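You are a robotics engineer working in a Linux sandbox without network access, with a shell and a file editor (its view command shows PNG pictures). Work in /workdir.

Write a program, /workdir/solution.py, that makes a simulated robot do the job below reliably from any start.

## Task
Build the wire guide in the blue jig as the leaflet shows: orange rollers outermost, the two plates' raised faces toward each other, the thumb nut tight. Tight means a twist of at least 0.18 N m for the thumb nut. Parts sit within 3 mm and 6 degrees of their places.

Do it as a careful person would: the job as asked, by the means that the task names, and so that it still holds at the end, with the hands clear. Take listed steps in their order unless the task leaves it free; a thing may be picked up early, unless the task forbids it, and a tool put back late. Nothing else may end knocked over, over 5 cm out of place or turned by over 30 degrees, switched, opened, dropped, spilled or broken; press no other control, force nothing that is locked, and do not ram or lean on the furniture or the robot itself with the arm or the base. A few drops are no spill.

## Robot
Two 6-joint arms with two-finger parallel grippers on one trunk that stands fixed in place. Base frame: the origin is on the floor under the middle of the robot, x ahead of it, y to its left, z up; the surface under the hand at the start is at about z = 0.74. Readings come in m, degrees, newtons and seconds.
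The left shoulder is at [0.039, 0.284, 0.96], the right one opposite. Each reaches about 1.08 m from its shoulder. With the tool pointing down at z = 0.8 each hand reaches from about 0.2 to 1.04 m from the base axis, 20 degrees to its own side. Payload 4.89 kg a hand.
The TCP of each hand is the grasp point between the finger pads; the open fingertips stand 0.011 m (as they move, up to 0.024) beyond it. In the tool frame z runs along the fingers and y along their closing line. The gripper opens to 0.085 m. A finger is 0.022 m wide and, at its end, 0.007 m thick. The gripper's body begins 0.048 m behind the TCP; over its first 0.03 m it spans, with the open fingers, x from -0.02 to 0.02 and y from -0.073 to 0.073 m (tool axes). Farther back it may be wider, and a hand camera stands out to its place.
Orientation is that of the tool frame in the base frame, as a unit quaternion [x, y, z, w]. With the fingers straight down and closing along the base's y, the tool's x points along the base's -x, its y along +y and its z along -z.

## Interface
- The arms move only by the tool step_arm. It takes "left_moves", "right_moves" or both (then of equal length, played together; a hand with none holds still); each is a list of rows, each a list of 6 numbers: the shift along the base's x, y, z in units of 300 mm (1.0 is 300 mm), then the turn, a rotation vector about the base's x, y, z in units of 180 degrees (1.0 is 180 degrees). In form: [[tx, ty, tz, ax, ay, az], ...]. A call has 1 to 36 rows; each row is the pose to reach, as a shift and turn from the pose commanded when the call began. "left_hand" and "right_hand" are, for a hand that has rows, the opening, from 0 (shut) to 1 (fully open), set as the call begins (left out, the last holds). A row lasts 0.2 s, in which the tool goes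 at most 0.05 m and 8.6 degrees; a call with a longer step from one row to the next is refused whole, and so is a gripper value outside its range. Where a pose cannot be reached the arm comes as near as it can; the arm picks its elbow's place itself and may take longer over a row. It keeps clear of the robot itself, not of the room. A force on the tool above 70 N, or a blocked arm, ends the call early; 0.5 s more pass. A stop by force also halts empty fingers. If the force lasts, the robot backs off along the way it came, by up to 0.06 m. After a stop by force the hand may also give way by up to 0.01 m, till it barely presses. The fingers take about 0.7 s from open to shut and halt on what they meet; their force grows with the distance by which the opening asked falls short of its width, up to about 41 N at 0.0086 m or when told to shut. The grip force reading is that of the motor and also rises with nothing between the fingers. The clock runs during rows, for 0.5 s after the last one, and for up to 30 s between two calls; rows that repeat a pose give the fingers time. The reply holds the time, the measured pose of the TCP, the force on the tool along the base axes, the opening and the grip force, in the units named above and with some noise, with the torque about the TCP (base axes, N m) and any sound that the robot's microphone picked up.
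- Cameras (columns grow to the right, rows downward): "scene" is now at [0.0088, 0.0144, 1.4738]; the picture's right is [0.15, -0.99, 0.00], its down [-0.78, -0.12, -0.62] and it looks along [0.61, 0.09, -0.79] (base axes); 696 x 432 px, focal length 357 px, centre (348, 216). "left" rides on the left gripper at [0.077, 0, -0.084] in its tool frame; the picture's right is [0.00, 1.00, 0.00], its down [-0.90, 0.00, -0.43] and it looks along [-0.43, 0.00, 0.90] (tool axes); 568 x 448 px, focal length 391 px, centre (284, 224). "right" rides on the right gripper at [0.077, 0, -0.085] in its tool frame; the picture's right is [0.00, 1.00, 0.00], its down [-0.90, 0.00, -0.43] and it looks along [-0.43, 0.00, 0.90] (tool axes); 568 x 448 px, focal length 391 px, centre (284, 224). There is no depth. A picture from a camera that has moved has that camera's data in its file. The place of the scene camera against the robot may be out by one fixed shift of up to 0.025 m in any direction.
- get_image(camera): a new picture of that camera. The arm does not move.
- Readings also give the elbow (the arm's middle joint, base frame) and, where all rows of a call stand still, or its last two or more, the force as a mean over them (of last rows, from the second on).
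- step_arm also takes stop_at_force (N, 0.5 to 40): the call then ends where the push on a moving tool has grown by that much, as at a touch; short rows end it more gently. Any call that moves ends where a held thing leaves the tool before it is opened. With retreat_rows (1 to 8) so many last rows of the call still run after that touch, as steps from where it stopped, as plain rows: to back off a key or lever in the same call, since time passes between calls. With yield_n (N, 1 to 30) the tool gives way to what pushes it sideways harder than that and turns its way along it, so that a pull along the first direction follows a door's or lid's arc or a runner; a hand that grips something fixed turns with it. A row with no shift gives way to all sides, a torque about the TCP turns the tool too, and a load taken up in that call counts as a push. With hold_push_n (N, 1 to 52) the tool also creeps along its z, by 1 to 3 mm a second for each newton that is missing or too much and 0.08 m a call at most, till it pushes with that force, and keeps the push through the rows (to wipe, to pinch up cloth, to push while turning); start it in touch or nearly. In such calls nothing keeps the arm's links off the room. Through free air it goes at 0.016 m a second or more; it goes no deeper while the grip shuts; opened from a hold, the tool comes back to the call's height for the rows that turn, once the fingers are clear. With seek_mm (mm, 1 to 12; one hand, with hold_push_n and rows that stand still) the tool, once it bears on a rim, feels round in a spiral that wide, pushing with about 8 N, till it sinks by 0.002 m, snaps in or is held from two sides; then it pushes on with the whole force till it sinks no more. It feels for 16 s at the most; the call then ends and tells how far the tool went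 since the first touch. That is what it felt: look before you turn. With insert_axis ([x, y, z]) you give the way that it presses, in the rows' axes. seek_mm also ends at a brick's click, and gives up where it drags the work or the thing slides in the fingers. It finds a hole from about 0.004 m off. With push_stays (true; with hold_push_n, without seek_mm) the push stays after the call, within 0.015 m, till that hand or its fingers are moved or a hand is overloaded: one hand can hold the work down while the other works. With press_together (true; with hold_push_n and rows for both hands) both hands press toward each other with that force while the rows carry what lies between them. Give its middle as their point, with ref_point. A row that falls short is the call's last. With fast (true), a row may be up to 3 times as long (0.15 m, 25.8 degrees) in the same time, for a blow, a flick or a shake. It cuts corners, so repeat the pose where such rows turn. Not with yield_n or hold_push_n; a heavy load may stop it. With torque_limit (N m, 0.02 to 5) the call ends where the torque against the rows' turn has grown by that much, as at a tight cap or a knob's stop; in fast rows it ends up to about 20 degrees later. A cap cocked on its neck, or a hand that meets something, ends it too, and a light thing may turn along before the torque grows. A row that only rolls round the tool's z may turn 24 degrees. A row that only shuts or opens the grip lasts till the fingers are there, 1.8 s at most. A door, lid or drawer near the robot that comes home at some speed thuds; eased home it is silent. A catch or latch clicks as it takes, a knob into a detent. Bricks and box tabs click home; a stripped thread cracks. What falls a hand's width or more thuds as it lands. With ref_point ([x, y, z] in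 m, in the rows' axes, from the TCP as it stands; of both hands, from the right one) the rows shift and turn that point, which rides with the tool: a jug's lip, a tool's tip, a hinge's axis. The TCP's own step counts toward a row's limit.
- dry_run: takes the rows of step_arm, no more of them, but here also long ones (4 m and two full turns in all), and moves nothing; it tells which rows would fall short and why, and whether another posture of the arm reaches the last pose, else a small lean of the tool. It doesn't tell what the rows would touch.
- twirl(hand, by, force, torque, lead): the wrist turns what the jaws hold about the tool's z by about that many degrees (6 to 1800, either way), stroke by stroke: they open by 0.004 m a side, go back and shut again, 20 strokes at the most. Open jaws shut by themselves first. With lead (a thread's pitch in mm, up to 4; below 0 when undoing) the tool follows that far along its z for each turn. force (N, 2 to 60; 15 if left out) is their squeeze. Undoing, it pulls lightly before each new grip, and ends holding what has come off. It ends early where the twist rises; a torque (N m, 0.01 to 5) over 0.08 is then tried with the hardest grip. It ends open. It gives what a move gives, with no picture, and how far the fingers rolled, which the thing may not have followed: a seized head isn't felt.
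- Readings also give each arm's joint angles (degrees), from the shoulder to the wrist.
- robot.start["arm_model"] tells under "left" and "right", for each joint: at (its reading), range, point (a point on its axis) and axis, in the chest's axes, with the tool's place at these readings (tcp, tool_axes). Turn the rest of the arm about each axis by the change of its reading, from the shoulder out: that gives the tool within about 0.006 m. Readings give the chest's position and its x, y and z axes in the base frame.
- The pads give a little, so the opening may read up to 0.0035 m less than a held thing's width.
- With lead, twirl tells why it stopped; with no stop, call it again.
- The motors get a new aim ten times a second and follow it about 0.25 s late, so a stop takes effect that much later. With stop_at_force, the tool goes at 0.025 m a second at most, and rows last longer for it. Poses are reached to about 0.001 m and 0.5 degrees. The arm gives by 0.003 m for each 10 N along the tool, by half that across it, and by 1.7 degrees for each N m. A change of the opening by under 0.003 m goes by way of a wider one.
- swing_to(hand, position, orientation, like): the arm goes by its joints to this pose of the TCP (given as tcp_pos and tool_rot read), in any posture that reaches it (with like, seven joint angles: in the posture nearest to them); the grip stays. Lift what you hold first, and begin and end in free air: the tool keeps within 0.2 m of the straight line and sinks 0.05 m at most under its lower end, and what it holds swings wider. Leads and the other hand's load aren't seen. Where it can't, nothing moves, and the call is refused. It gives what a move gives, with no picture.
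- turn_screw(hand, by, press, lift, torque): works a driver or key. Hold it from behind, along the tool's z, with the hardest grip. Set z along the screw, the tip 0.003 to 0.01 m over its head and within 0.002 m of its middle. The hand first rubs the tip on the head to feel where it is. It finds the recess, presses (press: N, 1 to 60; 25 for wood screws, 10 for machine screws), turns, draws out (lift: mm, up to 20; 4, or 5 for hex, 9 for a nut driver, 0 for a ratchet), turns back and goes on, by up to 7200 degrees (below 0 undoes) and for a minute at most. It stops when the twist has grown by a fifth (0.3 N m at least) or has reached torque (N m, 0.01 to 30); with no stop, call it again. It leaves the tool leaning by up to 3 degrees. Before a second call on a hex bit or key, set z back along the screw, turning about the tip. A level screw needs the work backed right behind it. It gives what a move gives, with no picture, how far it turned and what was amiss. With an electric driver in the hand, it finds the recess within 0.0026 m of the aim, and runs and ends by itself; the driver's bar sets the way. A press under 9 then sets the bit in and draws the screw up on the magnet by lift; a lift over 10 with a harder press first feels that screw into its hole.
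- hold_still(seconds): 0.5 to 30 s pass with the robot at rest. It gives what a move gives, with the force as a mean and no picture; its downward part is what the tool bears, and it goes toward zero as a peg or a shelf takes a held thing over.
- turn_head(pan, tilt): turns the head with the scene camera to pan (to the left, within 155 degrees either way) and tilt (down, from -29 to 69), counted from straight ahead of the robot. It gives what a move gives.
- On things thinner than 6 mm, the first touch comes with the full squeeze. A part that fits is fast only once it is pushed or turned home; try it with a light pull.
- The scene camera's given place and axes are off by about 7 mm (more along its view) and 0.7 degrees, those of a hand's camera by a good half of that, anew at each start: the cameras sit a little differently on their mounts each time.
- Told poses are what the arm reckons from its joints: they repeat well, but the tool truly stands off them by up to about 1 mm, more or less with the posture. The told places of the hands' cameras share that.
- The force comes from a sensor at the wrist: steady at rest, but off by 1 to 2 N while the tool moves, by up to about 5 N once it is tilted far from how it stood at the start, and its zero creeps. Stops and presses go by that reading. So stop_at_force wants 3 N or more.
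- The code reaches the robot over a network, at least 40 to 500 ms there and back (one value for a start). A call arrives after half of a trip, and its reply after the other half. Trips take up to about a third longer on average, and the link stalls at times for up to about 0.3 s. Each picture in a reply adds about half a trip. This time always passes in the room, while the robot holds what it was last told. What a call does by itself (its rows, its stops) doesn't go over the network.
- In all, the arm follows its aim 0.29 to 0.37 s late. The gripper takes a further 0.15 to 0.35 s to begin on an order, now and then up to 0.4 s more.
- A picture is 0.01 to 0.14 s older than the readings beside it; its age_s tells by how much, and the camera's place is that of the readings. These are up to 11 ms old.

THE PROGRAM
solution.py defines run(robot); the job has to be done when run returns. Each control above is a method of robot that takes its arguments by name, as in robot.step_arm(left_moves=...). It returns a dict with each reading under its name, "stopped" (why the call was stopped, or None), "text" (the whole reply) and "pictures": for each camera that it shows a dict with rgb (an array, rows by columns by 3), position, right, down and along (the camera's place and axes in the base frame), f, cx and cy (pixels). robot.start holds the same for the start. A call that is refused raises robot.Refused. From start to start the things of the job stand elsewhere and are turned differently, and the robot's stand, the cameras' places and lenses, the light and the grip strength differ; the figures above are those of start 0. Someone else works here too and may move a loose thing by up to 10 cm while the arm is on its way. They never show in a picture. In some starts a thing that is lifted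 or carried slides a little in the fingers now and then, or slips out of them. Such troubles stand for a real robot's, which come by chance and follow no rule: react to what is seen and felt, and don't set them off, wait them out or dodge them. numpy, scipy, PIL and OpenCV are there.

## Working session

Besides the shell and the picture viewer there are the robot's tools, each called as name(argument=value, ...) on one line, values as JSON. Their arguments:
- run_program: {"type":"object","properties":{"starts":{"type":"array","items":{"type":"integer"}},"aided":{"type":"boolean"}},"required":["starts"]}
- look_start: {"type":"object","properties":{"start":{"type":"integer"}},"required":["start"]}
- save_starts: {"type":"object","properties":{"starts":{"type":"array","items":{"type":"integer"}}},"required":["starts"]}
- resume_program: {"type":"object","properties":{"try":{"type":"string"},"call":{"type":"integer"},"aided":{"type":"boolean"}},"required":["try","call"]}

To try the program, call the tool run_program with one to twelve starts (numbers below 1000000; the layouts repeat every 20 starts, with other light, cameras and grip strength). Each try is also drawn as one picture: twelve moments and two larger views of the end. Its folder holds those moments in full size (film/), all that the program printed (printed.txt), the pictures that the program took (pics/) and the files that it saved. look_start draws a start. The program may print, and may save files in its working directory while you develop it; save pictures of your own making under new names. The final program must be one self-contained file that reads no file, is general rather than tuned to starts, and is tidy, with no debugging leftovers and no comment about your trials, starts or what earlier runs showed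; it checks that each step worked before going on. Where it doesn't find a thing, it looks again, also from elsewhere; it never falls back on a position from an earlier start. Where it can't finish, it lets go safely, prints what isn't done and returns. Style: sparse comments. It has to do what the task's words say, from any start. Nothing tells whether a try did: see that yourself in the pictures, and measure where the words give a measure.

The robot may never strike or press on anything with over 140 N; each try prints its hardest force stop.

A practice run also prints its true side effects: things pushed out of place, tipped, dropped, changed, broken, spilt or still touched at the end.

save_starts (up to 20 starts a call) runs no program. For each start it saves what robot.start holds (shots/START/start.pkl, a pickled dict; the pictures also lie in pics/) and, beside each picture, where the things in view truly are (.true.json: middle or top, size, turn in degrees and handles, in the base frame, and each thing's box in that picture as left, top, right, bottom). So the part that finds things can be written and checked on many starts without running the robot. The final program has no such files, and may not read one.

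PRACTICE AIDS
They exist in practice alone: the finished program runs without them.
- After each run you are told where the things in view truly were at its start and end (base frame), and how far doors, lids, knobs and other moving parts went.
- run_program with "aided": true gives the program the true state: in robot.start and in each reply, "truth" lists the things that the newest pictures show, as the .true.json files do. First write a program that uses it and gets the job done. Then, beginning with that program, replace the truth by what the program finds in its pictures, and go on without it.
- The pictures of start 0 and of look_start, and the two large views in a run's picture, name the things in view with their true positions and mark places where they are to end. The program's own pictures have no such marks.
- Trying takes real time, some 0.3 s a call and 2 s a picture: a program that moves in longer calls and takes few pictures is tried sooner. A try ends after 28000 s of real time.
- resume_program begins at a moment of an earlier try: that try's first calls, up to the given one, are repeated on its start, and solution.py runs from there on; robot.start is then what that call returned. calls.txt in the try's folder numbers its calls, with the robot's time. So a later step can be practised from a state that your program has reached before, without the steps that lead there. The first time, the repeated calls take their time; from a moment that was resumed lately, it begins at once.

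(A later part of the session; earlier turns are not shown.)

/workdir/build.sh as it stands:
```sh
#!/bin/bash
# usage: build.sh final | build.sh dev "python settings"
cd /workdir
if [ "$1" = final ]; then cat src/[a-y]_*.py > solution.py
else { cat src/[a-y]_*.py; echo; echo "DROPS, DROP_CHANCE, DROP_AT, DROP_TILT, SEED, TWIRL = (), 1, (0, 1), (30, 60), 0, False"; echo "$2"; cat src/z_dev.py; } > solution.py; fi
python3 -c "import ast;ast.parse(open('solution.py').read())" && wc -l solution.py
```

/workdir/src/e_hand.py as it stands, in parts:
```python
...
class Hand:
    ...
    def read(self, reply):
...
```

run_program(starts=[5,17,0,10], aided=true)

```text
start 5: the program ran to its end; ended at 416 s after 261 calls; force stops 0; side effects: none; picture: runs/011_start5/film.png
truly, at the start (base frame, m): square head bolt middle [0.637, -0.115, 0.783], turned -101.0 degrees; rail plate middle [0.451, 0.286, 0.746], turned -84.0 degrees; rail plate middle [0.687, 0.282, 0.746], turned -110.0 degrees; axle pin middle [0.63, -0.155, 0.769], turned -101.0 degrees; orange roller middle [0.686, -0.096, 0.752], turned -38.0 degrees; axle pin middle [0.623, -0.194, 0.769], turned -101.0 degrees; white roller middle [0.528, 0.195, 0.752], turned -6.0 degrees; axle pin middle [0.615, -0.233, 0.769], turned -101.0 degrees; white roller middle [0.833, -0.113, 0.752], turned -106.0 degrees; axle pin middle [0.608, -0.272, 0.769], turned -101.0 degrees; orange roller middle [0.381, -0.109, 0.752], turned 52.0 degrees; spacer middle [0.538, -0.132, 0.753], turned 165.0 degrees; thumb nut middle [0.73, 0.169, 0.748], turned 177.0 degrees; leaflet middle [0.892, 0.155, 0.873], turned -94.0 degrees; axle stand middle [0.623, -0.194, 0.75], turned -101.0 degrees
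truly, at the end (base frame, m): square head bolt middle [0.61, 0.121, 0.781], turned -90.0 degrees; rail plate middle [0.61, 0.08, 0.762], turned -90.0 degrees; rail plate middle [0.61, 0.08, 0.8], turned -90.0 degrees; axle pin middle [0.61, 0.025, 0.781], turned -144.0 degrees; axle pin middle [0.61, 0.046, 0.781], turned -143.0 degrees; axle pin middle [0.61, 0.068, 0.781], turned -144.0 degrees; spacer middle [0.61, 0.121, 0.781], turned 126.0 degrees; thumb nut middle [0.61, 0.121, 0.818], turned 132.0 degrees
The wire guide is built and the thumb nut is tight.

start 17: the program ran to its end; ended at 273 s after 201 calls; force stops 0; side effects: none; picture: runs/011_start17/film.png
truly, at the start (base frame, m): square head bolt middle [0.731, -0.071, 0.783], turned -91.0 degrees; rail plate middle [0.84, 0.356, 0.746], turned -91.0 degrees; rail plate middle [0.706, 0.35, 0.746], turned -119.0 degrees; axle pin middle [0.73, -0.111, 0.769], turned -91.0 degrees; orange roller middle [0.828, -0.189, 0.752], turned 10.0 degrees; axle pin middle [0.729, -0.151, 0.769], turned -91.0 degrees; white roller middle [0.879, -0.214, 0.752], turned -94.0 degrees; axle pin middle [0.728, -0.191, 0.769], turned -91.0 degrees; white roller middle [0.877, 0.021, 0.752], turned 180.0 degrees; axle pin middle [0.728, -0.231, 0.769], turned -91.0 degrees; orange roller middle [0.784, -0.176, 0.752], turned -131.0 degrees; spacer middle [0.606, 0.155, 0.753], turned 133.0 degrees; thumb nut middle [0.653, -0.044, 0.748], turned 60.0 degrees; leaflet middle [1.019, 0.127, 0.873], turned -91.0 degrees; axle stand middle [0.729, -0.151, 0.75], turned -91.0 degrees
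truly, at the end (base frame, m): rail plate middle [0.76, 0.08, 0.762], turned -90.0 degrees; orange roller middle [0.828, -0.189, 0.752], turned 10.0 degrees; white roller middle [0.879, -0.214, 0.752], turned -94.0 degrees; white roller middle [0.905, -0.03, 0.749], turned 125.0 degrees; orange roller middle [0.761, 0.025, 0.78], turned -169.0 degrees; spacer middle [0.606, 0.155, 0.753], turned 133.0 degrees; thumb nut middle [0.653, -0.044, 0.748], turned 60.0 degrees; leaflet middle [1.019, 0.127, 0.873], turned -91.0 degrees; axle stand middle [0.729, -0.151, 0.75], turned -91.0 degrees
~~~~~~~~~~~~~~~^^^^^^^^^^^^^^^^^^^^
  File "solution.py", line 970, in choose_grasp
    for grasp in grasps:
                 ^^^^^^
  File "solution.py", line 751, in lying_grasps
    shifts = (0, -8, 8) if width != length else (0,) * (abs(axis[2]) < 0.3)
                                                ~~~~~^~~~~~~~~~~~~~~~~~~~~~
TypeError: can't multiply sequence by non-int of type 'numpy.bool'

start 0: the program ran to its end; ended at 350 s after 237 calls; force stops 0; side effects: none; picture: runs/011_start0/film.png
truly, at the start (base frame, m): square head bolt middle [0.741, -0.061, 0.783], turned -82.0 degrees; rail plate middle [0.48, 0.072, 0.746], turned -39.0 degrees; rail plate middle [0.68, 0.378, 0.746], turned -86.0 degrees; axle pin middle [0.746, -0.101, 0.769], turned -82.0 degrees; orange roller middle [0.631, -0.194, 0.752], turned 94.0 degrees; white roller middle [0.611, 0.244, 0.752], turned 40.0 degrees; axle pin middle [0.758, -0.18, 0.769], turned -82.0 degrees; white roller middle [0.762, 0.13, 0.752], turned -55.0 degrees; axle pin middle [0.764, -0.219, 0.769], turned -82.0 degrees; orange roller middle [0.795, 0.059, 0.752], turned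 30.0 degrees; spacer middle [0.552, -0.173, 0.753], turned -125.0 degrees; thumb nut middle [0.831, -0.184, 0.748], turned -77.0 degrees; leaflet middle [0.94, 0.086, 0.873], turned -94.0 degrees; axle stand middle [0.752, -0.14, 0.75], turned -82.0 degrees
truly, at the end (base frame, m): square head bolt middle [0.66, 0.171, 0.781], turned 0.0 degrees; rail plate middle [0.66, 0.13, 0.762], turned -90.0 degrees; rail plate middle [0.66, 0.13, 0.8], turned -90.0 degrees; axle pin middle [0.66, 0.075, 0.781], turned -126.0 degrees; orange roller middle [0.66, 0.138, 0.78], turned 50.0 degrees; axle pin middle [0.66, 0.096, 0.781], turned -127.0 degrees; axle pin middle [0.66, 0.118, 0.781], turned -126.0 degrees; white roller middle [0.66, 0.096, 0.78], turned -97.0 degrees; orange roller middle [0.66, 0.075, 0.78], turned -16.0 degrees; spacer middle [0.66, 0.171, 0.781], turned -169.0 degrees; thumb nut middle [0.66, 0.171, 0.818], turned -114.0 degrees
The wire guide is built and the thumb nut is tight.

start 10: the program ran to its end; ended at 372 s after 237 calls; force stops 0; side effects: none; picture: runs/011_start10/film.png
truly, at the start (base frame, m): square head bolt middle [0.766, -0.019, 0.783], turned -89.0 degrees; rail plate middle [0.552, 0.415, 0.746], turned 147.0 degrees; rail plate middle [0.78, 0.393, 0.746], turned -116.0 degrees; axle pin middle [0.766, -0.059, 0.769], turned -89.0 degrees; orange roller middle [0.795, 0.151, 0.752], turned 103.0 degrees; axle pin middle [0.767, -0.099, 0.769], turned -89.0 degrees; white roller middle [0.622, -0.086, 0.752], turned -159.0 degrees; axle pin middle [0.767, -0.139, 0.769], turned -89.0 degrees; white roller middle [0.813, -0.035, 0.752], turned 127.0 degrees; axle pin middle [0.767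, -0.179, 0.769], turned -89.0 degrees; orange roller middle [0.811, -0.206, 0.752], turned 95.0 degrees; spacer middle [0.776, 0.087, 0.753], turned 132.0 degrees; thumb nut middle [0.561, 0.192, 0.748], turned 106.0 degrees; axle stand middle [0.767, -0.099, 0.75], turned -89.0 degrees
truly, at the end (base frame, m): square head bolt middle [0.71, 0.22, 0.781], turned 0.0 degrees; rail plate middle [0.71, 0.18, 0.762], turned -90.0 degrees; rail plate middle [0.71, 0.179, 0.8], turned -90.0 degrees; axle pin middle [0.71, 0.124, 0.781], turned -131.0 degrees; axle pin middle [0.71, 0.145, 0.781], turned -132.0 degrees; axle pin middle [0.71, 0.167, 0.781], turned -132.0 degrees; spacer middle [0.71, 0.22, 0.781], turned 72.0 degrees; thumb nut middle [0.71, 0.22, 0.818], turned 60.0 degrees
The wire guide is built and the thumb nut is tight.
```

```bash
cd /workdir; for s in 5 17 0 10; do echo "== $s"; cat runs/011_start$s/out.txt | cut -c1-200; done
```

```text
== 5
  cal left #10 [0.6097 0.0798 0.7399] -89.57 4
  survey #11 False [-80, -40, 0, 40, 80, 'rail plate? [0.45  0.287 0.746]', 'rail plate? [0.687 0.282 0.746]', 'orange roller', 'orange roller', 'spacer', 'thumb nut', 'white roller', 'white roller']
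  place #12 True bolt [ 0.637 -0.116  0.784] tilt 0/0 err [ 0.2 -0.9  0.6]
  pick left True yaw -10 lean 0 slack 14 width 4.4
  hold #13 same bolt [0.609 0.12  0.799] tilt 0/0 err [-0.6  0.1 -0.1]
  insert bolt: short 0.2 side [1.5 0.2] t=61 real=69
  in_place #14 bolt True
  examine #18 rail plate [0.45  0.287 0.746] rail plate [0.451 0.286 0.746] tilt 0/0 err [-0.3 -0.1  0. ]
  examine #22 rail plate [0.687 0.282 0.746] rail plate [0.687 0.281 0.746] tilt 180/180 err [ 0.2 -0.7  0. ]
  place #23 True rail plate [0.45  0.286 0.746] tilt 0/0 err [-0.8 -0.2  0.2]
  pick left True yaw -84 lean -0 slack 14 width 30.9
  hold #24 same rail plate [0.61  0.079 0.831] tilt 0/0 err [-0.1 -0.6  0.4]
  insert lower plate: short 0.2 side [0.1 0.3] t=126 real=159
  in_place #25 lower plate True
  place #26 True axle pin [ 0.63  -0.155  0.769] tilt 0/0 err [-0.4  0.1  0.2]
  pick left True yaw -46 lean 0 slack 14 width 8.0
  hold #27 same axle pin [0.609 0.025 0.805] tilt 0/0 err [-0.6 -0.5 -0.1]
  insert pin 4: short 0.2 side [-0.3  0.3] t=150 real=190
  in_place #28 pin 4 True
  place #29 True axle pin [ 0.622 -0.194  0.769] tilt 0/0 err [-1.4  0.2  0.5]
  pick left True yaw -46 lean 0 slack 14 width 8.0
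  hold #30 same axle pin [0.61  0.046 0.805] tilt 0/0 err [-0.6  0.8  0.7]
  insert pin 3: short 0.7 side [0.3 0.2] t=174 real=226
  in_place #31 pin 3 True
  place #32 True axle pin [ 0.615 -0.234  0.769] tilt 0/0 err [-0.2 -0.6  0.5]
  pick left True yaw -46 lean 0 slack 14 width 8.0
  hold #33 same axle pin [0.61  0.068 0.805] tilt 0/0 err [-0.  -0.4  0.3]
  insert pin 2: short 0.6 side [ 0.5 -0.2] t=198 real=258
  in_place #34 pin 2 True
  place #35 True axle pin [ 0.607 -0.273  0.77 ] tilt 0/0 err [-0.9 -0.9  0.6]
  pick left True yaw -46 lean 0 slack 14 width 8.0
  hold #36 same axle pin [0.61  0.088 0.805] tilt 0/0 err [-0.5  0.3  1. ]
  insert pin 1: short 0.6 side [0.5 0.2] t=223 real=289
  in_place #37 pin 1 True
  place #38 True orange roller [ 0.686 -0.096  0.752] tilt 0/0 err [-0.3 -0.2  0.1]
  pick left True yaw -33 lean 0 slack 14 width 17.6
  hold #39 same orange roller [0.61  0.025 0.83 ] tilt 0/0 err [-0.3 -0.1 -0.1]
  insert roller 4: short 0.1 side [-0.3 -0.3] t=248 real=327
  in_place #40 roller 4 True
  place #41 True white roller [0.528 0.195 0.752] tilt 0/0 err [-0.3 -0.4  0.2]
  pick left True yaw -48 lean 0 slack 14 width 17.6
  hold #42 same white roller [0.61  0.046 0.83 ] tilt 0/0 err [-0.7 -0.4 -0.1]
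  insert roller 3: short 0.2 side [0.3 0.5] t=272 real=355
  in_place #43 roller 3 True
  place #44 True white roller [ 0.833 -0.113  0.752] tilt 0/0 err [-0.1 -0.2  0.4]
  pick left True yaw 6 lean 12 slack 14 width 17.6
  set down left at [ 0.717 -0.01   0.821] yaw -0 lean 12
  place #45 True white roller [ 0.72  -0.011  0.752] tilt 0/0 err [-0.5 -0.8 -0. ]
  pick left True yaw -42 lean -0 slack 14 width 17.2
  hold #46 same white roller [0.61  0.068 0.83 ] tilt 0/1 err [ 0.   0.1 -0.2]
  insert roller 2: short -0.1 side [-0.2 -0.2] t=317 real=409
  in_place #47 roller 2 True
  place #48 True orange roller [ 0.38  -0.11   0.752] tilt 0/0 err [-0.7 -0.6  0.2]
  pick left True yaw -48 lean 0 slack 14 width 17.6
  hold #49 same orange roller [0.61  0.088 0.83 ] tilt 0/1 err [-0.4 -0.4  0.1]
  insert roller 1: short 0.2 side [0.2 0. ] t=341 real=437
  in_place #50 roller 1 True
  place #51 True spacer [ 0.537 -0.132  0.753] tilt 0/0 err [-0.6 -0.3  0.1]
  pick left True yaw -48 lean 0 slack 14 width 24.8
  hold #52 same spacer [0.609 0.121 0.838] tilt 0/0 err [-0.6  0.1  0.3]
  insert spacer: short 0.4 side [0.4 0.3] t=366 real=468
  in_place #53 spacer True
  place #54 True rail plate [0.687 0.281 0.746] tilt 180/180 err [ 0.2 -0.8 -0. ]
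  pick left True yaw -110 lean -0 slack 14 width 38.0
  hold #55 same rail plate [0.609 0.079 0.831] tilt 180/179 err [ 0.3 -0.5 -0. ]
  insert upper plate: short -0.1 side [ 0.2 -0.3] t=388 real=501
  in_place #56 upper plate True
  place #57 True thumb nut [0.73  0.168 0.748] tilt 0/0 err [ 0.2 -0.9  0.2]
  pick left True yaw -45 lean 0 slack 14 width 26.5
  hold #58 same thumb nut [0.61  0.12  0.833] tilt 0/0 err [ 0.1 -0.7 -0.1]
  insert thumb nut: short 0.6 side [ 0.5 -0.2] t=409 real=527
The wire guide is built and the thumb nut is tight.
== 17
  cal left #10 [0.7598 0.0796 0.74  ] 90.45 4
  survey #11 False [-80, -40, 0, 40, 80, 'rail plate', 'rail plate', 'orange roller', 'orange roller', 'spacer? [0.607 0.157 0.753]', 'thumb nut', 'white roller', 'white roller']
  place #12 True bolt [ 0.731 -0.071  0.783] tilt 0/0 err [-0.2  0.   0.1]
  pick left True yaw -1 lean 0 slack 14 width 4.3
  hold #13 same bolt [0.76  0.12  0.799] tilt 0/0 err [-0.3  0.2  0.2]
  insert bolt: short -0.5 side [ 0.9 -0.2] t=56 real=64
  in_place #14 bolt True
  place #15 True rail plate [0.84  0.356 0.746] tilt 0/0 err [-0.5  0.3 -0.2]
  pick left True yaw -91 lean 0 slack 14 width 31.3
  hold #16 same rail plate [0.759 0.079 0.831] tilt 0/0 err [0.4 0.2 0.1]
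  insert lower plate: short -0.1 side [0.3 0.6] t=81 real=97
  in_place #17 lower plate True
  place #18 True axle pin [ 0.73  -0.111  0.769] tilt 0/0 err [-0.3 -0.1  0. ]
  pick left True yaw -43 lean 0 slack 14 width 7.6
  hold #19 same axle pin [0.76  0.024 0.806] tilt 0/0 err [0.2 0.  1.5]
  insert pin 4: short 0.8 side [-0.5  0.4] t=103 real=125
  in_place #20 pin 4 True
  place #21 True axle pin [ 0.729 -0.151  0.769] tilt 0/0 err [0.  0.2 0.1]
  pick left True yaw -43 lean 0 slack 14 width 7.6
  hold #22 same axle pin [0.76  0.046 0.805] tilt 0/0 err [-0.1 -0.3  0.3]
  insert pin 3: short 0.0 side [-0.2 -0.2] t=125 real=155
  in_place #23 pin 3 True
  place #24 True axle pin [ 0.728 -0.191  0.769] tilt 0/0 err [ 0.  -0.2  0.2]
  pick left True yaw -43 lean 10 slack 14 width 7.6
  hold #25 same axle pin [0.76  0.068 0.805] tilt 0/1 err [ 0.2 -0.4 -0.1]
  insert pin 2: short 0.1 side [0.7 0.2] t=146 real=187
  in_place #26 pin 2 True
  place #27 True axle pin [ 0.727 -0.231  0.769] tilt 0/0 err [-0.3 -0.3  0.3]
  pick left True yaw -43 lean 10 slack 14 width 7.6
  hold #28 same axle pin [0.76  0.088 0.805] tilt 0/0 err [0.6 0.6 0.2]
  insert pin 1: short -0.3 side [0.2 0. ] t=169 real=217
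  in_place #29 pin 1 True
  place #30 True orange roller [ 0.784 -0.176  0.752] tilt 0/0 err [-0.2 -0.4 -0.2]
  pick left True yaw -45 lean 12 slack 14 width 18.1
  set down left at [ 0.628 -0.128  0.82 ] yaw -40 lean 12
  place #31 True orange roller [ 0.63  -0.13   0.752] tilt 0/0 err [-0.6 -0.3  0. ]
  pick left True yaw -46 lean 0 slack 14 width 17.5
  hold #32 same orange roller [0.76  0.025 0.83 ] tilt 0/0 err [ 0.   0.1 -0.2]
  insert roller 4: short -0.2 side [0.6 0.2] t=209 real=272
  in_place #33 roller 4 True
  place #34 True white roller [0.877 0.021 0.752] tilt 0/0 err [-0.3 -0.3 -0.2]
  pick left True yaw -48 lean 12 slack 14 width 18.1
    > stopped in row 9 (left hand): the held thing left the tool; the commanded pose is now the measured one []
Looking again: the white roller slipped out.
  survey #41 False ['rail plate', 'orange roller', 'spacer? [0.607 0.156 0.753]', 'thumb nut', 'white roller']
  in_place #43 roller 3 False
  examine #47 white roller [0.683 0.045 0.755] None
  examine #51 white roller [ 0.899 -0.025  0.759] white roller [ 0.906 -0.03   0.749] tilt 90/90 err [ 0.7 -0.5 -0. ]
Traceback (most recent call last):
  File "solution.py", line 1333, in run
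    _run(robot)
    ~~~~^^^^^^^
  File "solution.py", line 1240, in run
    job.build()
    ~~~~~~~~~^^
  File "solution.py", line 1218, in build
    if self.fetch(step):
       ~~~~~~~~~~^^^^^^
  File "solution.py", line 1119, in fetch
    self.rearrange(part)
    ~~~~~~~~~~~~~~^^^^^^
  File "solution.py", line 1097, in rearrange
    if choice := self.choose_grasp(hand, part, grasps):
                 ~~~~~~~~~~~~~~~~~^^^^^^^^^^^^^^^^^^^^
  File "solution.py", line 970, in choose_grasp
    for grasp in grasps:
                 ^^^^^^
  File "solution.py", line 751, in lying_grasps
    shifts = (0, -8, 8) if width != length else (0,) * (abs(axis[2]) < 0.3)
                                                ~~~~~^~~~~~~~~~~~~~~~~~~~~~
TypeError: can't multiply sequence by non-int of type 'numpy.bool'

== 0
  cal left #10 [0.6601 0.1303 0.7401] 89.97 4
  survey #11 False [-80, -40, 0, 40, 80, 'rail plate', 'rail plate', 'orange roller', 'orange roller', 'spacer', 'thumb nut', 'white roller', 'white roller']
  place #12 True bolt [ 0.741 -0.061  0.784] tilt 0/0 err [-0.5  0.2  0.9]
  pick left True yaw -82 lean 0 slack 14 width 4.3
  hold #13 same bolt [0.661 0.171 0.799] tilt 0/1 err [-0.3 -0.3  0.5]
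  insert bolt: short 0.4 side [0.1 0.2] t=59 real=67
  in_place #14 bolt True
  place #15 True rail plate [0.48  0.072 0.746] tilt 0/0 err [ 0.1 -0.2  0.1]
  pick left True yaw -39 lean 0 slack 14 width 30.8
  hold #16 same rail plate [0.66  0.13  0.831] tilt 0/1 err [ 0.3 -0.  -0.3]
  insert lower plate: short -0.1 side [ 0.3 -0.5] t=82 real=99
  in_place #17 lower plate True
  place #18 True axle pin [ 0.746 -0.101  0.77 ] tilt 0/0 err [0.1 0.4 0.8]
  pick left True yaw -46 lean 0 slack 14 width 8.1
  hold #19 same axle pin [0.66  0.076 0.805] tilt 0/1 err [0.3 0.9 1.1]
  insert pin 4: short 0.8 side [0.4 0.1] t=104 real=127
  in_place #20 pin 4 True
  place #21 True axle pin [ 0.752 -0.14   0.77 ] tilt 0/0 err [ 0.3 -0.3  0.9]
  pick left True yaw -46 lean 0 slack 14 width 8.1
  hold #22 same axle pin [0.66  0.097 0.805] tilt 0/0 err [-0.1 -0.3  1. ]
  insert pin 3: short 0.6 side [ 0.6 -0.1] t=126 real=156
  in_place #23 pin 3 True
  place #24 True axle pin [ 0.758 -0.18   0.77 ] tilt 0/0 err [-0.2  0.1  0.6]
  pick left True yaw -46 lean 10 slack 14 width 8.1
  hold #25 same axle pin [0.659 0.118 0.805] tilt 0/0 err [ 0.3 -0.2  0.6]
  insert pin 2: short 0.5 side [0.2 0.7] t=149 real=186
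  in_place #26 pin 2 True
  place #27 True axle pin [ 0.764 -0.219  0.769] tilt 0/0 err [ 0.  -0.4  0.3]
  pick left True yaw -46 lean 18 slack 14 width 8.1
  hold #28 same axle pin [0.66  0.138 0.806] tilt 0/1 err [-0.1  0.4  0.6]
  insert pin 1: short 0.0 side [0.1 0.6] t=171 real=216
  in_place #29 pin 1 True
  place #30 True orange roller [0.795 0.059 0.752] tilt 0/0 err [-0.  -0.4 -0. ]
  pick left True yaw -45 lean 0 slack 14 width 17.3
  hold #31 same orange roller [0.66  0.076 0.83 ] tilt 0/0 err [ 0.1 -0.4  0.1]
  insert roller 4: short -0.5 side [ 0.2 -0.3] t=194 real=248
  in_place #32 roller 4 True
  place #33 True white roller [0.762 0.131 0.752] tilt 0/0 err [-0.1  0.6 -0.4]
  pick left True yaw -48 lean 0 slack 14 width 17.5
  hold #34 same white roller [0.66  0.096 0.83 ] tilt 0/1 err [-0.1  0.4 -0.7]
  insert roller 3: short -0.6 side [ 0.2 -0.1] t=216 real=282
  in_place #35 roller 3 True
  place #36 True white roller [0.611 0.244 0.752] tilt 0/0 err [-0.2  0.2 -0. ]
  pick left True yaw -45 lean 0 slack 14 width 18.1
  hold #37 same white roller [0.66  0.118 0.83 ] tilt 0/0 err [ 0.7  0.5 -0.2]
  insert roller 2: short 0.1 side [-0.2 -0.1] t=238 real=316
  in_place #38 roller 2 True
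  place #39 True orange roller [ 0.632 -0.194  0.752] tilt 0/0 err [0.5 0.  0. ]
  pick left True yaw -45 lean 0 slack 14 width 17.5
  hold #40 same orange roller [0.66  0.139 0.83 ] tilt 0/0 err [ 0.4  0.7 -0.6]
  insert roller 1: short -0.3 side [ 0.3 -0.4] t=261 real=347
  in_place #41 roller 1 True
  place #42 True spacer [ 0.552 -0.173  0.753] tilt 0/0 err [-0.2  0.   0. ]
  pick left True yaw -45 lean 0 slack 14 width 25.7
  hold #43 same spacer [0.66  0.17  0.838] tilt 0/0 err [-0.4  0.5 -0.1]
  insert spacer: short -0.3 side [0.3 0.3] t=285 real=377
  in_place #44 spacer True
  place #45 True rail plate [0.68  0.379 0.746] tilt 180/180 err [-0.4  0.8 -0.2]
  pick left True yaw -86 lean 0 slack 14 width 38.1
  hold #46 same rail plate [0.66 0.13 0.83] tilt 180/180 err [ 0.2  0.5 -0.6]
  insert upper plate: short -0.4 side [0.4 0.1] t=305 real=404
  in_place #47 upper plate True
  place #48 True thumb nut [ 0.831 -0.184  0.748] tilt 0/0 err [ 0.1 -0.4  0.1]
  pick left True yaw -48 lean 24 slack 14 width 26.5
  set down left at [ 0.626 -0.126  0.82 ] yaw -40 lean 24
  place #49 True thumb nut [ 0.63  -0.13   0.748] tilt 0/0 err [0.  0.2 0.1]
  pick left True yaw -46 lean -0 slack 14 width 26.7
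  hold #50 same thumb nut [0.66  0.171 0.834] tilt 0/1 err [ 0.1  0.2 -0. ]
  insert thumb nut: short -0.0 side [0.6 0.4] t=343 real=445
The wire guide is built and the thumb nut is tight.
== 10
  cal left #10 [0.7099 0.1802 0.74  ] -90.11 4
  survey #11 False [-80, -40, 0, 40, 80, 'rail plate', 'rail plate', 'orange roller', 'orange roller', 'spacer', 'thumb nut', 'white roller', 'white roller']
  place #12 True bolt [ 0.765 -0.019  0.784] tilt 0/0 err [-0.7  0.   0.8]
  pick left True yaw -89 lean 0 slack 14 width 4.4
  hold #13 same bolt [0.71  0.22  0.799] tilt 0/0 err [-0.5  0.1  0.3]
  insert bolt: short -0.1 side [0.5 0.3] t=62 real=71
  in_place #14 bolt True
  place #15 True rail plate [0.552 0.415 0.746] tilt 0/0 err [-0.1 -0.4  0.2]
  pick left True yaw -34 lean 0 slack 14 width 31.2
  hold #16 same rail plate [0.71  0.179 0.831] tilt 0/1 err [-0.1 -0.5  0.3]
  insert lower plate: short 0.3 side [-0.5  0.1] t=88 real=106
  in_place #17 lower plate True
  place #18 True axle pin [ 0.766 -0.059  0.77 ] tilt 0/0 err [-0.3 -0.4  0.9]
  pick left True yaw -47 lean 0 slack 14 width 7.5
  hold #19 same axle pin [0.71  0.125 0.806] tilt 0/1 err [0.4 0.3 0.6]
  insert pin 4: short 0.8 side [-0.3  0.3] t=113 real=138
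  in_place #20 pin 4 True
  place #21 True axle pin [ 0.766 -0.099  0.77 ] tilt 0/0 err [-1.  -0.3  0.7]
  pick left True yaw -48 lean 0 slack 14 width 7.5
  hold #22 same axle pin [0.71  0.147 0.805] tilt 0/0 err [0.1 0.5 0.3]
  insert pin 3: short 0.6 side [0.7 0.5] t=138 real=173
  in_place #23 pin 3 True
  place #24 True axle pin [ 0.766 -0.139  0.77 ] tilt 0/0 err [-0.7  0.8  0.7]
  pick left True yaw -47 lean 0 slack 14 width 7.5
  hold #25 same axle pin [0.71  0.169 0.805] tilt 0/0 err [0.  0.6 0.9]
  insert pin 2: short 0.6 side [ 0.  -0.3] t=161 real=208
  in_place #26 pin 2 True
  place #27 True axle pin [ 0.766 -0.179  0.77 ] tilt 0/0 err [-0.5  1.1  0.7]
  pick left True yaw -47 lean 10 slack 14 width 7.5
  hold #28 same axle pin [0.71  0.189 0.805] tilt 0/0 err [-0.2  1.8  0.5]
  insert pin 1: short 0.6 side [0.1 0.5] t=185 real=240
  in_place #29 pin 1 True
  place #30 True orange roller [0.795 0.151 0.752] tilt 0/0 err [-0.5 -0.   0.1]
  pick left True yaw -45 lean 0 slack 14 width 17.2
  hold #31 same orange roller [0.71  0.125 0.831] tilt 0/1 err [-0.4  1.1 -0.3]
  insert roller 4: short 0.1 side [ 0.8 -0. ] t=208 real=275
  in_place #32 roller 4 True
  place #33 True white roller [ 0.812 -0.035  0.752] tilt 0/0 err [-0.6  0.5  0.2]
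  pick left True yaw -36 lean 0 slack 14 width 17.9
  hold #34 same white roller [0.709 0.146 0.83 ] tilt 0/1 err [ 0.3  1.3 -0.3]
  insert roller 3: short 0.3 side [ 0.2 -0.3] t=232 real=311
  in_place #35 roller 3 True
  place #36 True white roller [ 0.622 -0.086  0.752] tilt 0/0 err [ 0.  -0.   0.2]
  pick left True yaw -45 lean 0 slack 14 width 17.7
  hold #37 same white roller [0.71  0.168 0.831] tilt 0/1 err [-0.2  0.3  0.8]
  insert roller 2: short 0.4 side [ 0.3 -0.5] t=255 real=341
  in_place #38 roller 2 True
  place #39 True orange roller [ 0.81  -0.206  0.752] tilt 0/0 err [-0.7 -0.1  0.3]
  pick left True yaw -45 lean 24 slack 14 width 17.2
  set down left at [ 0.656 -0.096  0.821] yaw -40 lean 24
  place #40 True orange roller [ 0.66  -0.1    0.752] tilt 0/0 err [-0.   0.7 -0. ]
  pick left True yaw -46 lean -0 slack 14 width 17.2
  hold #41 same orange roller [0.71  0.188 0.83 ] tilt 0/1 err [-0.2  0.1  0.2]
  insert roller 1: short -0.2 side [ 0.5 -0.3] t=298 real=393
  in_place #42 roller 1 True
  place #43 True spacer [0.776 0.088 0.753] tilt 0/0 err [-0.2  0.8  0.2]
  pick left True yaw -30 lean 0 slack 14 width 26.0
  hold #44 same spacer [0.71  0.221 0.838] tilt 0/1 err [ 0.3  0.6 -0.2]
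  insert spacer: short -0.1 side [-0.   0.5] t=323 real=424
  in_place #45 spacer True
  place #46 True rail plate [0.78  0.393 0.746] tilt 180/180 err [-0.4  0.5  0. ]
  pick left True yaw -116 lean 0 slack 14 width 38.0
  hold #47 same rail plate [0.71  0.18  0.831] tilt 180/179 err [-0.1  0.8  0. ]
  insert upper plate: short -0.1 side [ 0.3 -0.6] t=344 real=452
  in_place #48 upper plate True
  place #49 True thumb nut [0.56  0.192 0.748] tilt 0/0 err [-1.  -0.   0.2]
  pick left True yaw -45 lean 0 slack 14 width 26.5
  hold #50 same thumb nut [0.71  0.22  0.834] tilt 0/0 err [-0.   0.5 -0.2]
  insert thumb nut: short 0.2 side [ 0.1 -0.1] t=364 real=479
The wire guide is built and the thumb nut is tight.
```

```bash
cd /workdir; python3 - <<'E'
p='src/f_grasps.py'; s=open(p).read()
s=s.replace("(0,) * (abs(axis[2]) < 0.3)","(0,) if abs(axis[2]) < 0.3 else ()")
open(p,'w').write(s)
E
./build.sh dev "DROPS=('bolt','pin 4','pin 1','roller','spacer','thumb','lower','upper'); DROP_CHANCE=0.35"
```

```text
1338 solution.py
```

run_program(starts=[1,2,3,4,6,7,8,9,11,12,13,17], aided=true)

```text
start 1: the program ran to its end; ended at 385 s after 236 calls; force stops 0; side effects: none; picture: runs/012_start1/film.png
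truly, at the start (base frame, m): square head bolt middle [0.735, -0.077, 0.783], turned -79.0 degrees; rail plate middle [0.573, 0.284, 0.746], turned 103.0 degrees; rail plate middle [0.684, 0.357, 0.746], turned -110.0 degrees; axle pin middle [0.742, -0.117, 0.769], turned -79.0 degrees; orange roller middle [0.82, -0.231, 0.752], turned -74.0 degrees; axle pin middle [0.749, -0.156, 0.769], turned -79.0 degrees; white roller middle [0.504, -0.143, 0.752], turned 103.0 degrees; axle pin middle [0.757, -0.195, 0.769], turned -79.0 degrees; white roller middle [0.676, -0.149, 0.752], turned -110.0 degrees; axle pin middle [0.764, -0.235, 0.769], turned -79.0 degrees; orange roller middle [0.782, 0.185, 0.752], turned -47.0 degrees; spacer middle [0.556, 0.146, 0.753], turned -18.0 degrees; thumb nut middle [0.449, 0.041, 0.748], turned -165.0 degrees; axle stand middle [0.749, -0.156, 0.75], turned -79.0 degrees; leaflet middle [0.941, 0.054, 0.873], turned -86.0 degrees
truly, at the end (base frame, m): rail plate middle [0.66, 0.08, 0.762], turned -90.0 degrees; rail plate middle [0.684, 0.357, 0.746], turned -110.0 degrees; orange roller middle [0.82, -0.231, 0.752], turned -74.0 degrees; white roller middle [0.57, -0.216, 0.749], turned 20.0 degrees; white roller middle [0.66, 0.045, 0.78], turned -153.0 degrees; orange roller middle [0.659, 0.025, 0.78], turned -92.0 degrees; axle stand middle [0.749, -0.156, 0.75], turned -79.0 degrees
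The hands could not be taken clear: the left arm fell short.

start 2: the program ran to its end; ended at 252 s after 192 calls; force stops 0; side effects: none; picture: runs/012_start2/film.png
truly, at the start (base frame, m): square head bolt middle [0.774, -0.028, 0.783], turned -96.0 degrees; rail plate middle [0.555, 0.306, 0.746], turned 98.0 degrees; rail plate middle [0.774, 0.44, 0.746], turned -109.0 degrees; axle pin middle [0.77, -0.068, 0.769], turned -96.0 degrees; orange roller middle [0.857, -0.144, 0.752], turned 67.0 degrees; axle pin middle [0.767, -0.108, 0.769], turned -96.0 degrees; white roller middle [0.604, 0.182, 0.752], turned -161.0 degrees; axle pin middle [0.763, -0.148, 0.769], turned -96.0 degrees; white roller middle [0.515, -0.024, 0.752], turned -36.0 degrees; axle pin middle [0.759, -0.188, 0.769], turned -96.0 degrees; orange roller middle [0.647, 0.053, 0.752], turned -99.0 degrees; spacer middle [0.697, 0.019, 0.753], turned 85.0 degrees; thumb nut middle [0.665, -0.104, 0.748], turned -67.0 degrees; axle stand middle [0.767, -0.108, 0.75], turned -96.0 degrees
truly, at the end (base frame, m): rail plate middle [0.71, 0.18, 0.762], turned -90.0 degrees; rail plate middle [0.774, 0.44, 0.746], turned -109.0 degrees; orange roller middle [0.857, -0.144, 0.752], turned 67.0 degrees; axle pin middle [0.771, -0.068, 0.769], turned 96.0 degrees; spacer middle [0.697, 0.019, 0.753], turned 85.0 degrees; thumb nut middle [0.665, -0.104, 0.748], turned -67.0 degrees; axle stand middle [0.767, -0.108, 0.75], turned -95.0 degrees; leaflet middle [0.965, 0.112, 0.873], turned -97.0 degrees
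The hands could not be taken clear: the left arm fell short.

start 3: the program ran to its end; ended at 622 s after 383 calls; force stops 0; side effects: none; picture: runs/012_start3/film.png
truly, at the start (base frame, m): square head bolt middle [0.696, 0.086, 0.783], turned -85.0 degrees; rail plate middle [0.455, 0.172, 0.746], turned 169.0 degrees; rail plate middle [0.536, 0.449, 0.746], turned -83.0 degrees; axle pin middle [0.699, 0.046, 0.769], turned -85.0 degrees; orange roller middle [0.501, -0.057, 0.752], turned -175.0 degrees; axle pin middle [0.702, 0.006, 0.769], turned -85.0 degrees; white roller middle [0.809, -0.13, 0.752], turned 68.0 degrees; axle pin middle [0.706, -0.034, 0.769], turned -85.0 degrees; white roller middle [0.482, -0.007, 0.752], turned 41.0 degrees; axle pin middle [0.709, -0.074, 0.769], turned -85.0 degrees; orange roller middle [0.585, 0.052, 0.752], turned 5.0 degrees; spacer middle [0.586, -0.116, 0.753], turned 110.0 degrees; thumb nut middle [0.693, 0.156, 0.748], turned -17.0 degrees; axle stand middle [0.702, 0.006, 0.75], turned -85.0 degrees; leaflet middle [0.859, 0.127, 0.873], turned -88.0 degrees
truly, at the end (base frame, m): square head bolt middle [0.61, 0.27, 0.781], turned 0.0 degrees; rail plate middle [0.61, 0.23, 0.762], turned -90.0 degrees; rail plate middle [0.61, 0.23, 0.8], turned -90.0 degrees; axle pin middle [0.61, 0.175, 0.781], turned -131.0 degrees; axle pin middle [0.61, 0.196, 0.781], turned -126.0 degrees; axle pin middle [0.61, 0.218, 0.781], turned -132.0 degrees; spacer middle [0.61, 0.27, 0.781], turned 64.0 degrees; thumb nut middle [0.61, 0.269, 0.814], turned -161.0 degrees
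The wire guide is built and the thumb nut is tight.

start 4: the program ran to its end; ended at 542 s after 333 calls; force stops 0; side effects: none; picture: runs/012_start4/film.png
truly, at the start (base frame, m): rail plate middle [0.594, 0.39, 0.746], turned 154.0 degrees; rail plate middle [0.768, 0.42, 0.746], turned -90.0 degrees; orange roller middle [0.666, 0.297, 0.752], turned 1.0 degrees; axle pin middle [0.764, -0.095, 0.769], turned -89.0 degrees; white roller middle [0.845, 0.262, 0.752], turned 143.0 degrees; axle pin middle [0.764, -0.135, 0.769], turned -89.0 degrees; white roller middle [0.681, 0.238, 0.752], turned 141.0 degrees; axle pin middle [0.765, -0.175, 0.769], turned -89.0 degrees; orange roller middle [0.864, 0.139, 0.752], turned 148.0 degrees; spacer middle [0.642, 0.109, 0.753], turned -64.0 degrees; thumb nut middle [0.581, -0.144, 0.748], turned 99.0 degrees; axle stand middle [0.764, -0.095, 0.75], turned -89.0 degrees
truly, at the end (base frame, m): square head bolt middle [0.76, 0.221, 0.781], turned 0.0 degrees; rail plate middle [0.76, 0.18, 0.762], turned -90.0 degrees; rail plate middle [0.76, 0.18, 0.8], turned -90.0 degrees; axle pin middle [0.76, 0.125, 0.781], turned -132.0 degrees; axle pin middle [0.76, 0.146, 0.781], turned -132.0 degrees; axle pin middle [0.76, 0.168, 0.781], turned -129.0 degrees; spacer middle [0.761, 0.22, 0.781], turned 21.0 degrees; thumb nut middle [0.76, 0.221, 0.818], turned 53.0 degrees
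The wire guide is built and the thumb nut is tight.

start 6: the program ran to its end; ended at 574 s after 400 calls; force stops 0; side effects: none; picture: runs/012_start6/film.png
truly, at the start (base frame, m): rail plate middle [0.536, 0.234, 0.746], turned -88.0 degrees; rail plate middle [0.778, 0.353, 0.746], turned -78.0 degrees; orange roller middle [0.581, -0.119, 0.752], turned -139.0 degrees; axle pin middle [0.734, 0.013, 0.769], turned -120.0 degrees; white roller middle [0.779, 0.194, 0.752], turned -137.0 degrees; axle pin middle [0.714, -0.022, 0.769], turned -120.0 degrees; white roller middle [0.433, 0.139, 0.752], turned 70.0 degrees; axle pin middle [0.694, -0.057, 0.769], turned -120.0 degrees; orange roller middle [0.507, 0.018, 0.752], turned 19.0 degrees; spacer middle [0.687, -0.122, 0.753], turned 24.0 degrees; thumb nut middle [0.465, -0.041, 0.748], turned -67.0 degrees; axle stand middle [0.734, 0.013, 0.75], turned -120.0 degrees; leaflet middle [0.947, 0.13, 0.873], turned -85.0 degrees
truly, at the end (base frame, m): square head bolt middle [0.66, 0.22, 0.781], turned -90.0 degrees; rail plate middle [0.66, 0.18, 0.762], turned -90.0 degrees; rail plate middle [0.66, 0.18, 0.8], turned -90.0 degrees; axle pin middle [0.66, 0.125, 0.781], turned -73.0 degrees; axle pin middle [0.66, 0.146, 0.781], turned -162.0 degrees; axle pin middle [0.66, 0.168, 0.781], turned -163.0 degrees; spacer middle [0.66, 0.22, 0.781], turned -20.0 degrees; thumb nut middle [0.66, 0.22, 0.818], turned -112.0 degrees
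The wire guide is built and the thumb nut is tight.

start 7: the program ran to its end; ended at 442 s after 275 calls; force stops 0; side effects: none; picture: runs/012_start7/film.png
truly, at the start (base frame, m): square head bolt middle [0.68, 0.065, 0.783], turned -90.0 degrees; rail plate middle [0.457, 0.232, 0.746], turned 49.0 degrees; rail plate middle [0.692, 0.465, 0.746], turned -90.0 degrees; orange roller middle [0.561, -0.078, 0.752], turned 43.0 degrees; white roller middle [0.477, 0.054, 0.752], turned 130.0 degrees; white roller middle [0.626, -0.058, 0.752], turned 131.0 degrees; axle pin middle [0.68, -0.095, 0.769], turned -90.0 degrees; orange roller middle [0.73, -0.082, 0.752], turned 84.0 degrees; spacer middle [0.574, 0.06, 0.753], turned -13.0 degrees; thumb nut middle [0.839, -0.027, 0.748], turned 164.0 degrees; axle stand middle [0.68, -0.015, 0.75], turned -90.0 degrees; leaflet middle [0.853, 0.233, 0.873], turned -82.0 degrees
truly, at the end (base frame, m): square head bolt middle [0.61, 0.27, 0.781], turned -90.0 degrees; rail plate middle [0.42, 0.23, 0.746], turned 60.0 degrees; rail plate middle [0.692, 0.465, 0.746], turned -90.0 degrees; orange roller middle [0.561, -0.078, 0.752], turned 43.0 degrees; white roller middle [0.477, 0.054, 0.752], turned 130.0 degrees; white roller middle [0.626, -0.058, 0.752], turned 131.0 degrees; orange roller middle [0.73, -0.082, 0.752], turned 84.0 degrees; spacer middle [0.574, 0.06, 0.753], turned -13.0 degrees; thumb nut middle [0.839, -0.027, 0.748], turned 164.0 degrees
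  set down left at [0.42  0.23  0.819] yaw -120 lean 0

start 8: the program ran to its end; ended at 374 s after 197 calls; force stops 0; side effects: none; picture: runs/012_start8/film.png
truly, at the start (base frame, m): square head bolt middle [0.776, 0.081, 0.783], turned -90.0 degrees; rail plate middle [0.558, 0.231, 0.746], turned 159.0 degrees; rail plate middle [0.667, 0.459, 0.746], turned -75.0 degrees; axle pin middle [0.776, 0.041, 0.769], turned -90.0 degrees; orange roller middle [0.727, 0.076, 0.752], turned -74.0 degrees; axle pin middle [0.776, 0.001, 0.769], turned -90.0 degrees; white roller middle [0.764, -0.162, 0.752], turned -144.0 degrees; white roller middle [0.85, 0.048, 0.752], turned 172.0 degrees; axle pin middle [0.776, -0.079, 0.769], turned -90.0 degrees; orange roller middle [0.718, 0.009, 0.752], turned 108.0 degrees; spacer middle [0.863, -0.065, 0.753], turned 164.0 degrees; thumb nut middle [0.797, 0.265, 0.748], turned -163.0 degrees; axle stand middle [0.776, 0.001, 0.75], turned -90.0 degrees; leaflet middle [0.956, 0.308, 0.873], turned -92.0 degrees
truly, at the end (base frame, m): rail plate middle [0.71, 0.23, 0.762], turned -90.0 degrees; rail plate middle [0.667, 0.459, 0.746], turned -75.0 degrees; orange roller middle [0.744, 0.056, 0.749], turned 32.0 degrees; white roller middle [0.764, -0.162, 0.752], turned -144.0 degrees; white roller middle [0.85, 0.048, 0.752], turned 172.0 degrees; orange roller middle [0.718, 0.009, 0.752], turned 108.0 degrees; spacer middle [0.863, -0.065, 0.753], turned 164.0 degrees; thumb nut middle [0.797, 0.265, 0.748], turned -163.0 degrees
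Stopped: neither hand can get at the orange roller. Not done: roller 4, roller 3, roller 2, roller 1, spacer, upper plate, thumb nut.

start 9: the program ran to its end; ended at 287 s after 180 calls; force stops 0; side effects: none; picture: runs/012_start9/film.png
truly, at the start (base frame, m): rail plate middle [0.549, 0.31, 0.746], turned -70.0 degrees; rail plate middle [0.672, 0.438, 0.746], turned -129.0 degrees; axle pin middle [0.838, -0.005, 0.769], turned -89.0 degrees; orange roller middle [0.883, -0.014, 0.752], turned 171.0 degrees; white roller middle [0.846, 0.22, 0.752], turned 51.0 degrees; axle pin middle [0.839, -0.085, 0.769], turned -89.0 degrees; white roller middle [0.685, 0.285, 0.752], turned 128.0 degrees; axle pin middle [0.839, -0.125, 0.769], turned -89.0 degrees; orange roller middle [0.667, 0.141, 0.752], turned -84.0 degrees; spacer middle [0.848, 0.275, 0.753], turned -99.0 degrees; thumb nut middle [0.685, 0.098, 0.748], turned 169.0 degrees; axle stand middle [0.839, -0.045, 0.75], turned -89.0 degrees
truly, at the end (base frame, m): rail plate middle [0.76, 0.23, 0.762], turned -90.0 degrees; rail plate middle [0.672, 0.438, 0.746], turned -129.0 degrees; axle pin middle [0.76, 0.175, 0.781], turned -132.0 degrees; orange roller middle [0.883, -0.014, 0.752], turned 171.0 degrees; axle pin middle [0.76, 0.196, 0.781], turned -132.0 degrees; orange roller middle [0.664, 0.217, 0.749], turned 39.0 degrees; thumb nut middle [0.685, 0.098, 0.748], turned 169.0 degrees; axle stand middle [0.839, -0.044, 0.75], turned -89.0 degrees; leaflet middle [0.996, 0.284, 0.873], turned -86.0 degrees
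The hands could not be taken clear: the left arm fell short.

start 11: the program ran to its end; ended at 497 s after 290 calls; force stops 0; side effects: none; picture: runs/012_start11/film.png
truly, at the start (base frame, m): square head bolt middle [0.615, 0.029, 0.783], turned -77.0 degrees; rail plate middle [0.52, 0.35, 0.746], turned -128.0 degrees; rail plate middle [0.667, 0.371, 0.746], turned -64.0 degrees; axle pin middle [0.624, -0.01, 0.769], turned -77.0 degrees; orange roller middle [0.675, 0.175, 0.752], turned -61.0 degrees; white roller middle [0.517, 0.083, 0.752], turned -155.0 degrees; white roller middle [0.502, -0.055, 0.752], turned -110.0 degrees; axle pin middle [0.65, -0.127, 0.769], turned -77.0 degrees; orange roller middle [0.688, -0.196, 0.752], turned 103.0 degrees; spacer middle [0.722, -0.076, 0.753], turned -99.0 degrees; thumb nut middle [0.641, -0.245, 0.748], turned -133.0 degrees; axle stand middle [0.633, -0.049, 0.75], turned -77.0 degrees; leaflet middle [0.877, 0.168, 0.873], turned -95.0 degrees
truly, at the end (base frame, m): rail plate middle [0.61, 0.18, 0.762], turned -90.0 degrees; rail plate middle [0.667, 0.371, 0.746], turned -64.0 degrees; orange roller middle [0.61, 0.125, 0.78], turned -126.0 degrees; white roller middle [0.61, 0.146, 0.78], turned 160.0 degrees; white roller middle [0.616, -0.133, 0.749], turned -141.0 degrees; orange roller middle [0.688, -0.196, 0.752], turned 103.0 degrees; spacer middle [0.722, -0.076, 0.753], turned -99.0 degrees; thumb nut middle [0.641, -0.245, 0.748], turned -133.0 degrees
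Stopped: neither hand can get at the white roller. Not done: roller 2, roller 1, spacer, upper plate, thumb nut.

start 12: the program ran to its end; ended at 364 s after 236 calls; force stops 0; side effects: none; picture: runs/012_start12/film.png
truly, at the start (base frame, m): square head bolt middle [0.645, -0.008, 0.783], turned -91.0 degrees; rail plate middle [0.468, 0.316, 0.746], turned -78.0 degrees; rail plate middle [0.574, 0.33, 0.746], turned -80.0 degrees; orange roller middle [0.729, 0.177, 0.752], turned -68.0 degrees; axle pin middle [0.644, -0.088, 0.769], turned -91.0 degrees; white roller middle [0.478, 0.03, 0.752], turned 108.0 degrees; axle pin middle [0.643, -0.128, 0.769], turned -91.0 degrees; white roller middle [0.716, 0.041, 0.752], turned 140.0 degrees; axle pin middle [0.643, -0.168, 0.769], turned -91.0 degrees; orange roller middle [0.372, -0.06, 0.752], turned -57.0 degrees; spacer middle [0.434, 0.002, 0.753], turned -153.0 degrees; thumb nut middle [0.808, -0.234, 0.748], turned -136.0 degrees; leaflet middle [0.862, 0.046, 0.873], turned -92.0 degrees; axle stand middle [0.644, -0.088, 0.75], turned -91.0 degrees
truly, at the end (base frame, m): square head bolt middle [0.647, 0.106, 0.762], turned -88.0 degrees; rail plate middle [0.468, 0.316, 0.746], turned -78.0 degrees; rail plate middle [0.574, 0.33, 0.746], turned -80.0 degrees; orange roller middle [0.729, 0.177, 0.752], turned -68.0 degrees; white roller middle [0.478, 0.03, 0.752], turned 108.0 degrees; white roller middle [0.716, 0.041, 0.752], turned 140.0 degrees; axle pin middle [0.643, -0.168, 0.769], turned -91.0 degrees; orange roller middle [0.372, -0.06, 0.752], turned -57.0 degrees; spacer middle [0.434, 0.002, 0.753], turned -153.0 degrees; thumb nut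 middle [0.808, -0.234, 0.748], turned -136.0 degrees
Stopped: the axle stand is not in sight. Not done: bolt, lower plate, pin 4, pin 3, pin 2, pin 1, roller 4, roller 3, roller 2, roller 1, spacer, upper plate, thumb nut.

start 13: the program ran to its end; ended at 526 s after 293 calls; force stops 0; side effects: none; picture: runs/012_start13/film.png
truly, at the start (base frame, m): square head bolt middle [0.61, 0.079, 0.783], turned -93.0 degrees; rail plate middle [0.429, 0.448, 0.746], turned -47.0 degrees; rail plate middle [0.571, 0.481, 0.746], turned -68.0 degrees; axle pin middle [0.608, 0.039, 0.769], turned -93.0 degrees; orange roller middle [0.714, 0.278, 0.752], turned 53.0 degrees; axle pin middle [0.606, -0.001, 0.769], turned -93.0 degrees; white roller middle [0.376, 0.215, 0.752], turned 75.0 degrees; axle pin middle [0.604, -0.04, 0.769], turned -93.0 degrees; white roller middle [0.693, 0.159, 0.752], turned -5.0 degrees; axle pin middle [0.602, -0.08, 0.769], turned -93.0 degrees; orange roller middle [0.682, -0.071, 0.752], turned 126.0 degrees; spacer middle [0.482, 0.263, 0.753], turned -25.0 degrees; thumb nut middle [0.515, -0.035, 0.748], turned -48.0 degrees; leaflet middle [0.871, 0.275, 0.873], turned -94.0 degrees; axle stand middle [0.606, -0.001, 0.75], turned -93.0 degrees
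truly, at the end (base frame, m): square head bolt middle [0.61, 0.271, 0.781], turned -90.0 degrees; rail plate middle [0.61, 0.23, 0.762], turned -90.0 degrees; rail plate middle [0.571, 0.481, 0.746], turned -68.0 degrees; axle pin middle [0.61, 0.196, 0.772], turned -176.0 degrees; orange roller middle [0.714, 0.278, 0.752], turned 53.0 degrees; axle pin middle [0.606, -0.001, 0.769], turned -93.0 degrees; white roller middle [0.376, 0.215, 0.752], turned 75.0 degrees; axle pin middle [0.604, -0.04, 0.769], turned -93.0 degrees; white roller middle [0.693, 0.159, 0.752], turned -5.0 degrees; orange roller middle [0.682, -0.071, 0.752], turned 126.0 degrees; spacer middle [0.482, 0.263, 0.753], turned -25.0 degrees; thumb nut middle [0.515, -0.035, 0.748], turned -48.0 degrees
Stopped: a axle pin is missing. Not done: pin 4, pin 3, pin 2, pin 1, roller 4, roller 3, roller 2, roller 1, spacer, upper plate, thumb nut.

start 17: the program ran to its end; ended at 1131 s after 2252 calls; force stops 0; side effects: none; picture: runs/012_start17/film.png
truly, at the start (base frame, m): square head bolt middle [0.731, -0.071, 0.783], turned -91.0 degrees; rail plate middle [0.84, 0.356, 0.746], turned -91.0 degrees; rail plate middle [0.706, 0.35, 0.746], turned -119.0 degrees; axle pin middle [0.73, -0.111, 0.769], turned -91.0 degrees; orange roller middle [0.828, -0.189, 0.752], turned 10.0 degrees; axle pin middle [0.729, -0.151, 0.769], turned -91.0 degrees; white roller middle [0.879, -0.214, 0.752], turned -94.0 degrees; axle pin middle [0.728, -0.191, 0.769], turned -91.0 degrees; white roller middle [0.877, 0.021, 0.752], turned 180.0 degrees; axle pin middle [0.728, -0.231, 0.769], turned -91.0 degrees; orange roller middle [0.784, -0.176, 0.752], turned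 -131.0 degrees; spacer middle [0.606, 0.155, 0.753], turned 133.0 degrees; thumb nut middle [0.653, -0.044, 0.748], turned 60.0 degrees; leaflet middle [1.019, 0.127, 0.873], turned -91.0 degrees; axle stand middle [0.729, -0.151, 0.75], turned -91.0 degrees
truly, at the end (base frame, m): square head bolt middle [0.76, 0.121, 0.781], turned -90.0 degrees; rail plate middle [0.76, 0.08, 0.762], turned -90.0 degrees; rail plate middle [0.76, 0.079, 0.8], turned -90.0 degrees; axle pin middle [0.76, 0.024, 0.781], turned -134.0 degrees; axle pin middle [0.76, 0.046, 0.781], turned -133.0 degrees; axle pin middle [0.76, 0.068, 0.781], turned -139.0 degrees; spacer middle [0.76, 0.121, 0.781], turned 88.0 degrees; thumb nut middle [0.76, 0.121, 0.818], turned 19.0 degrees
The wire guide is built and the thumb nut is tight.
```

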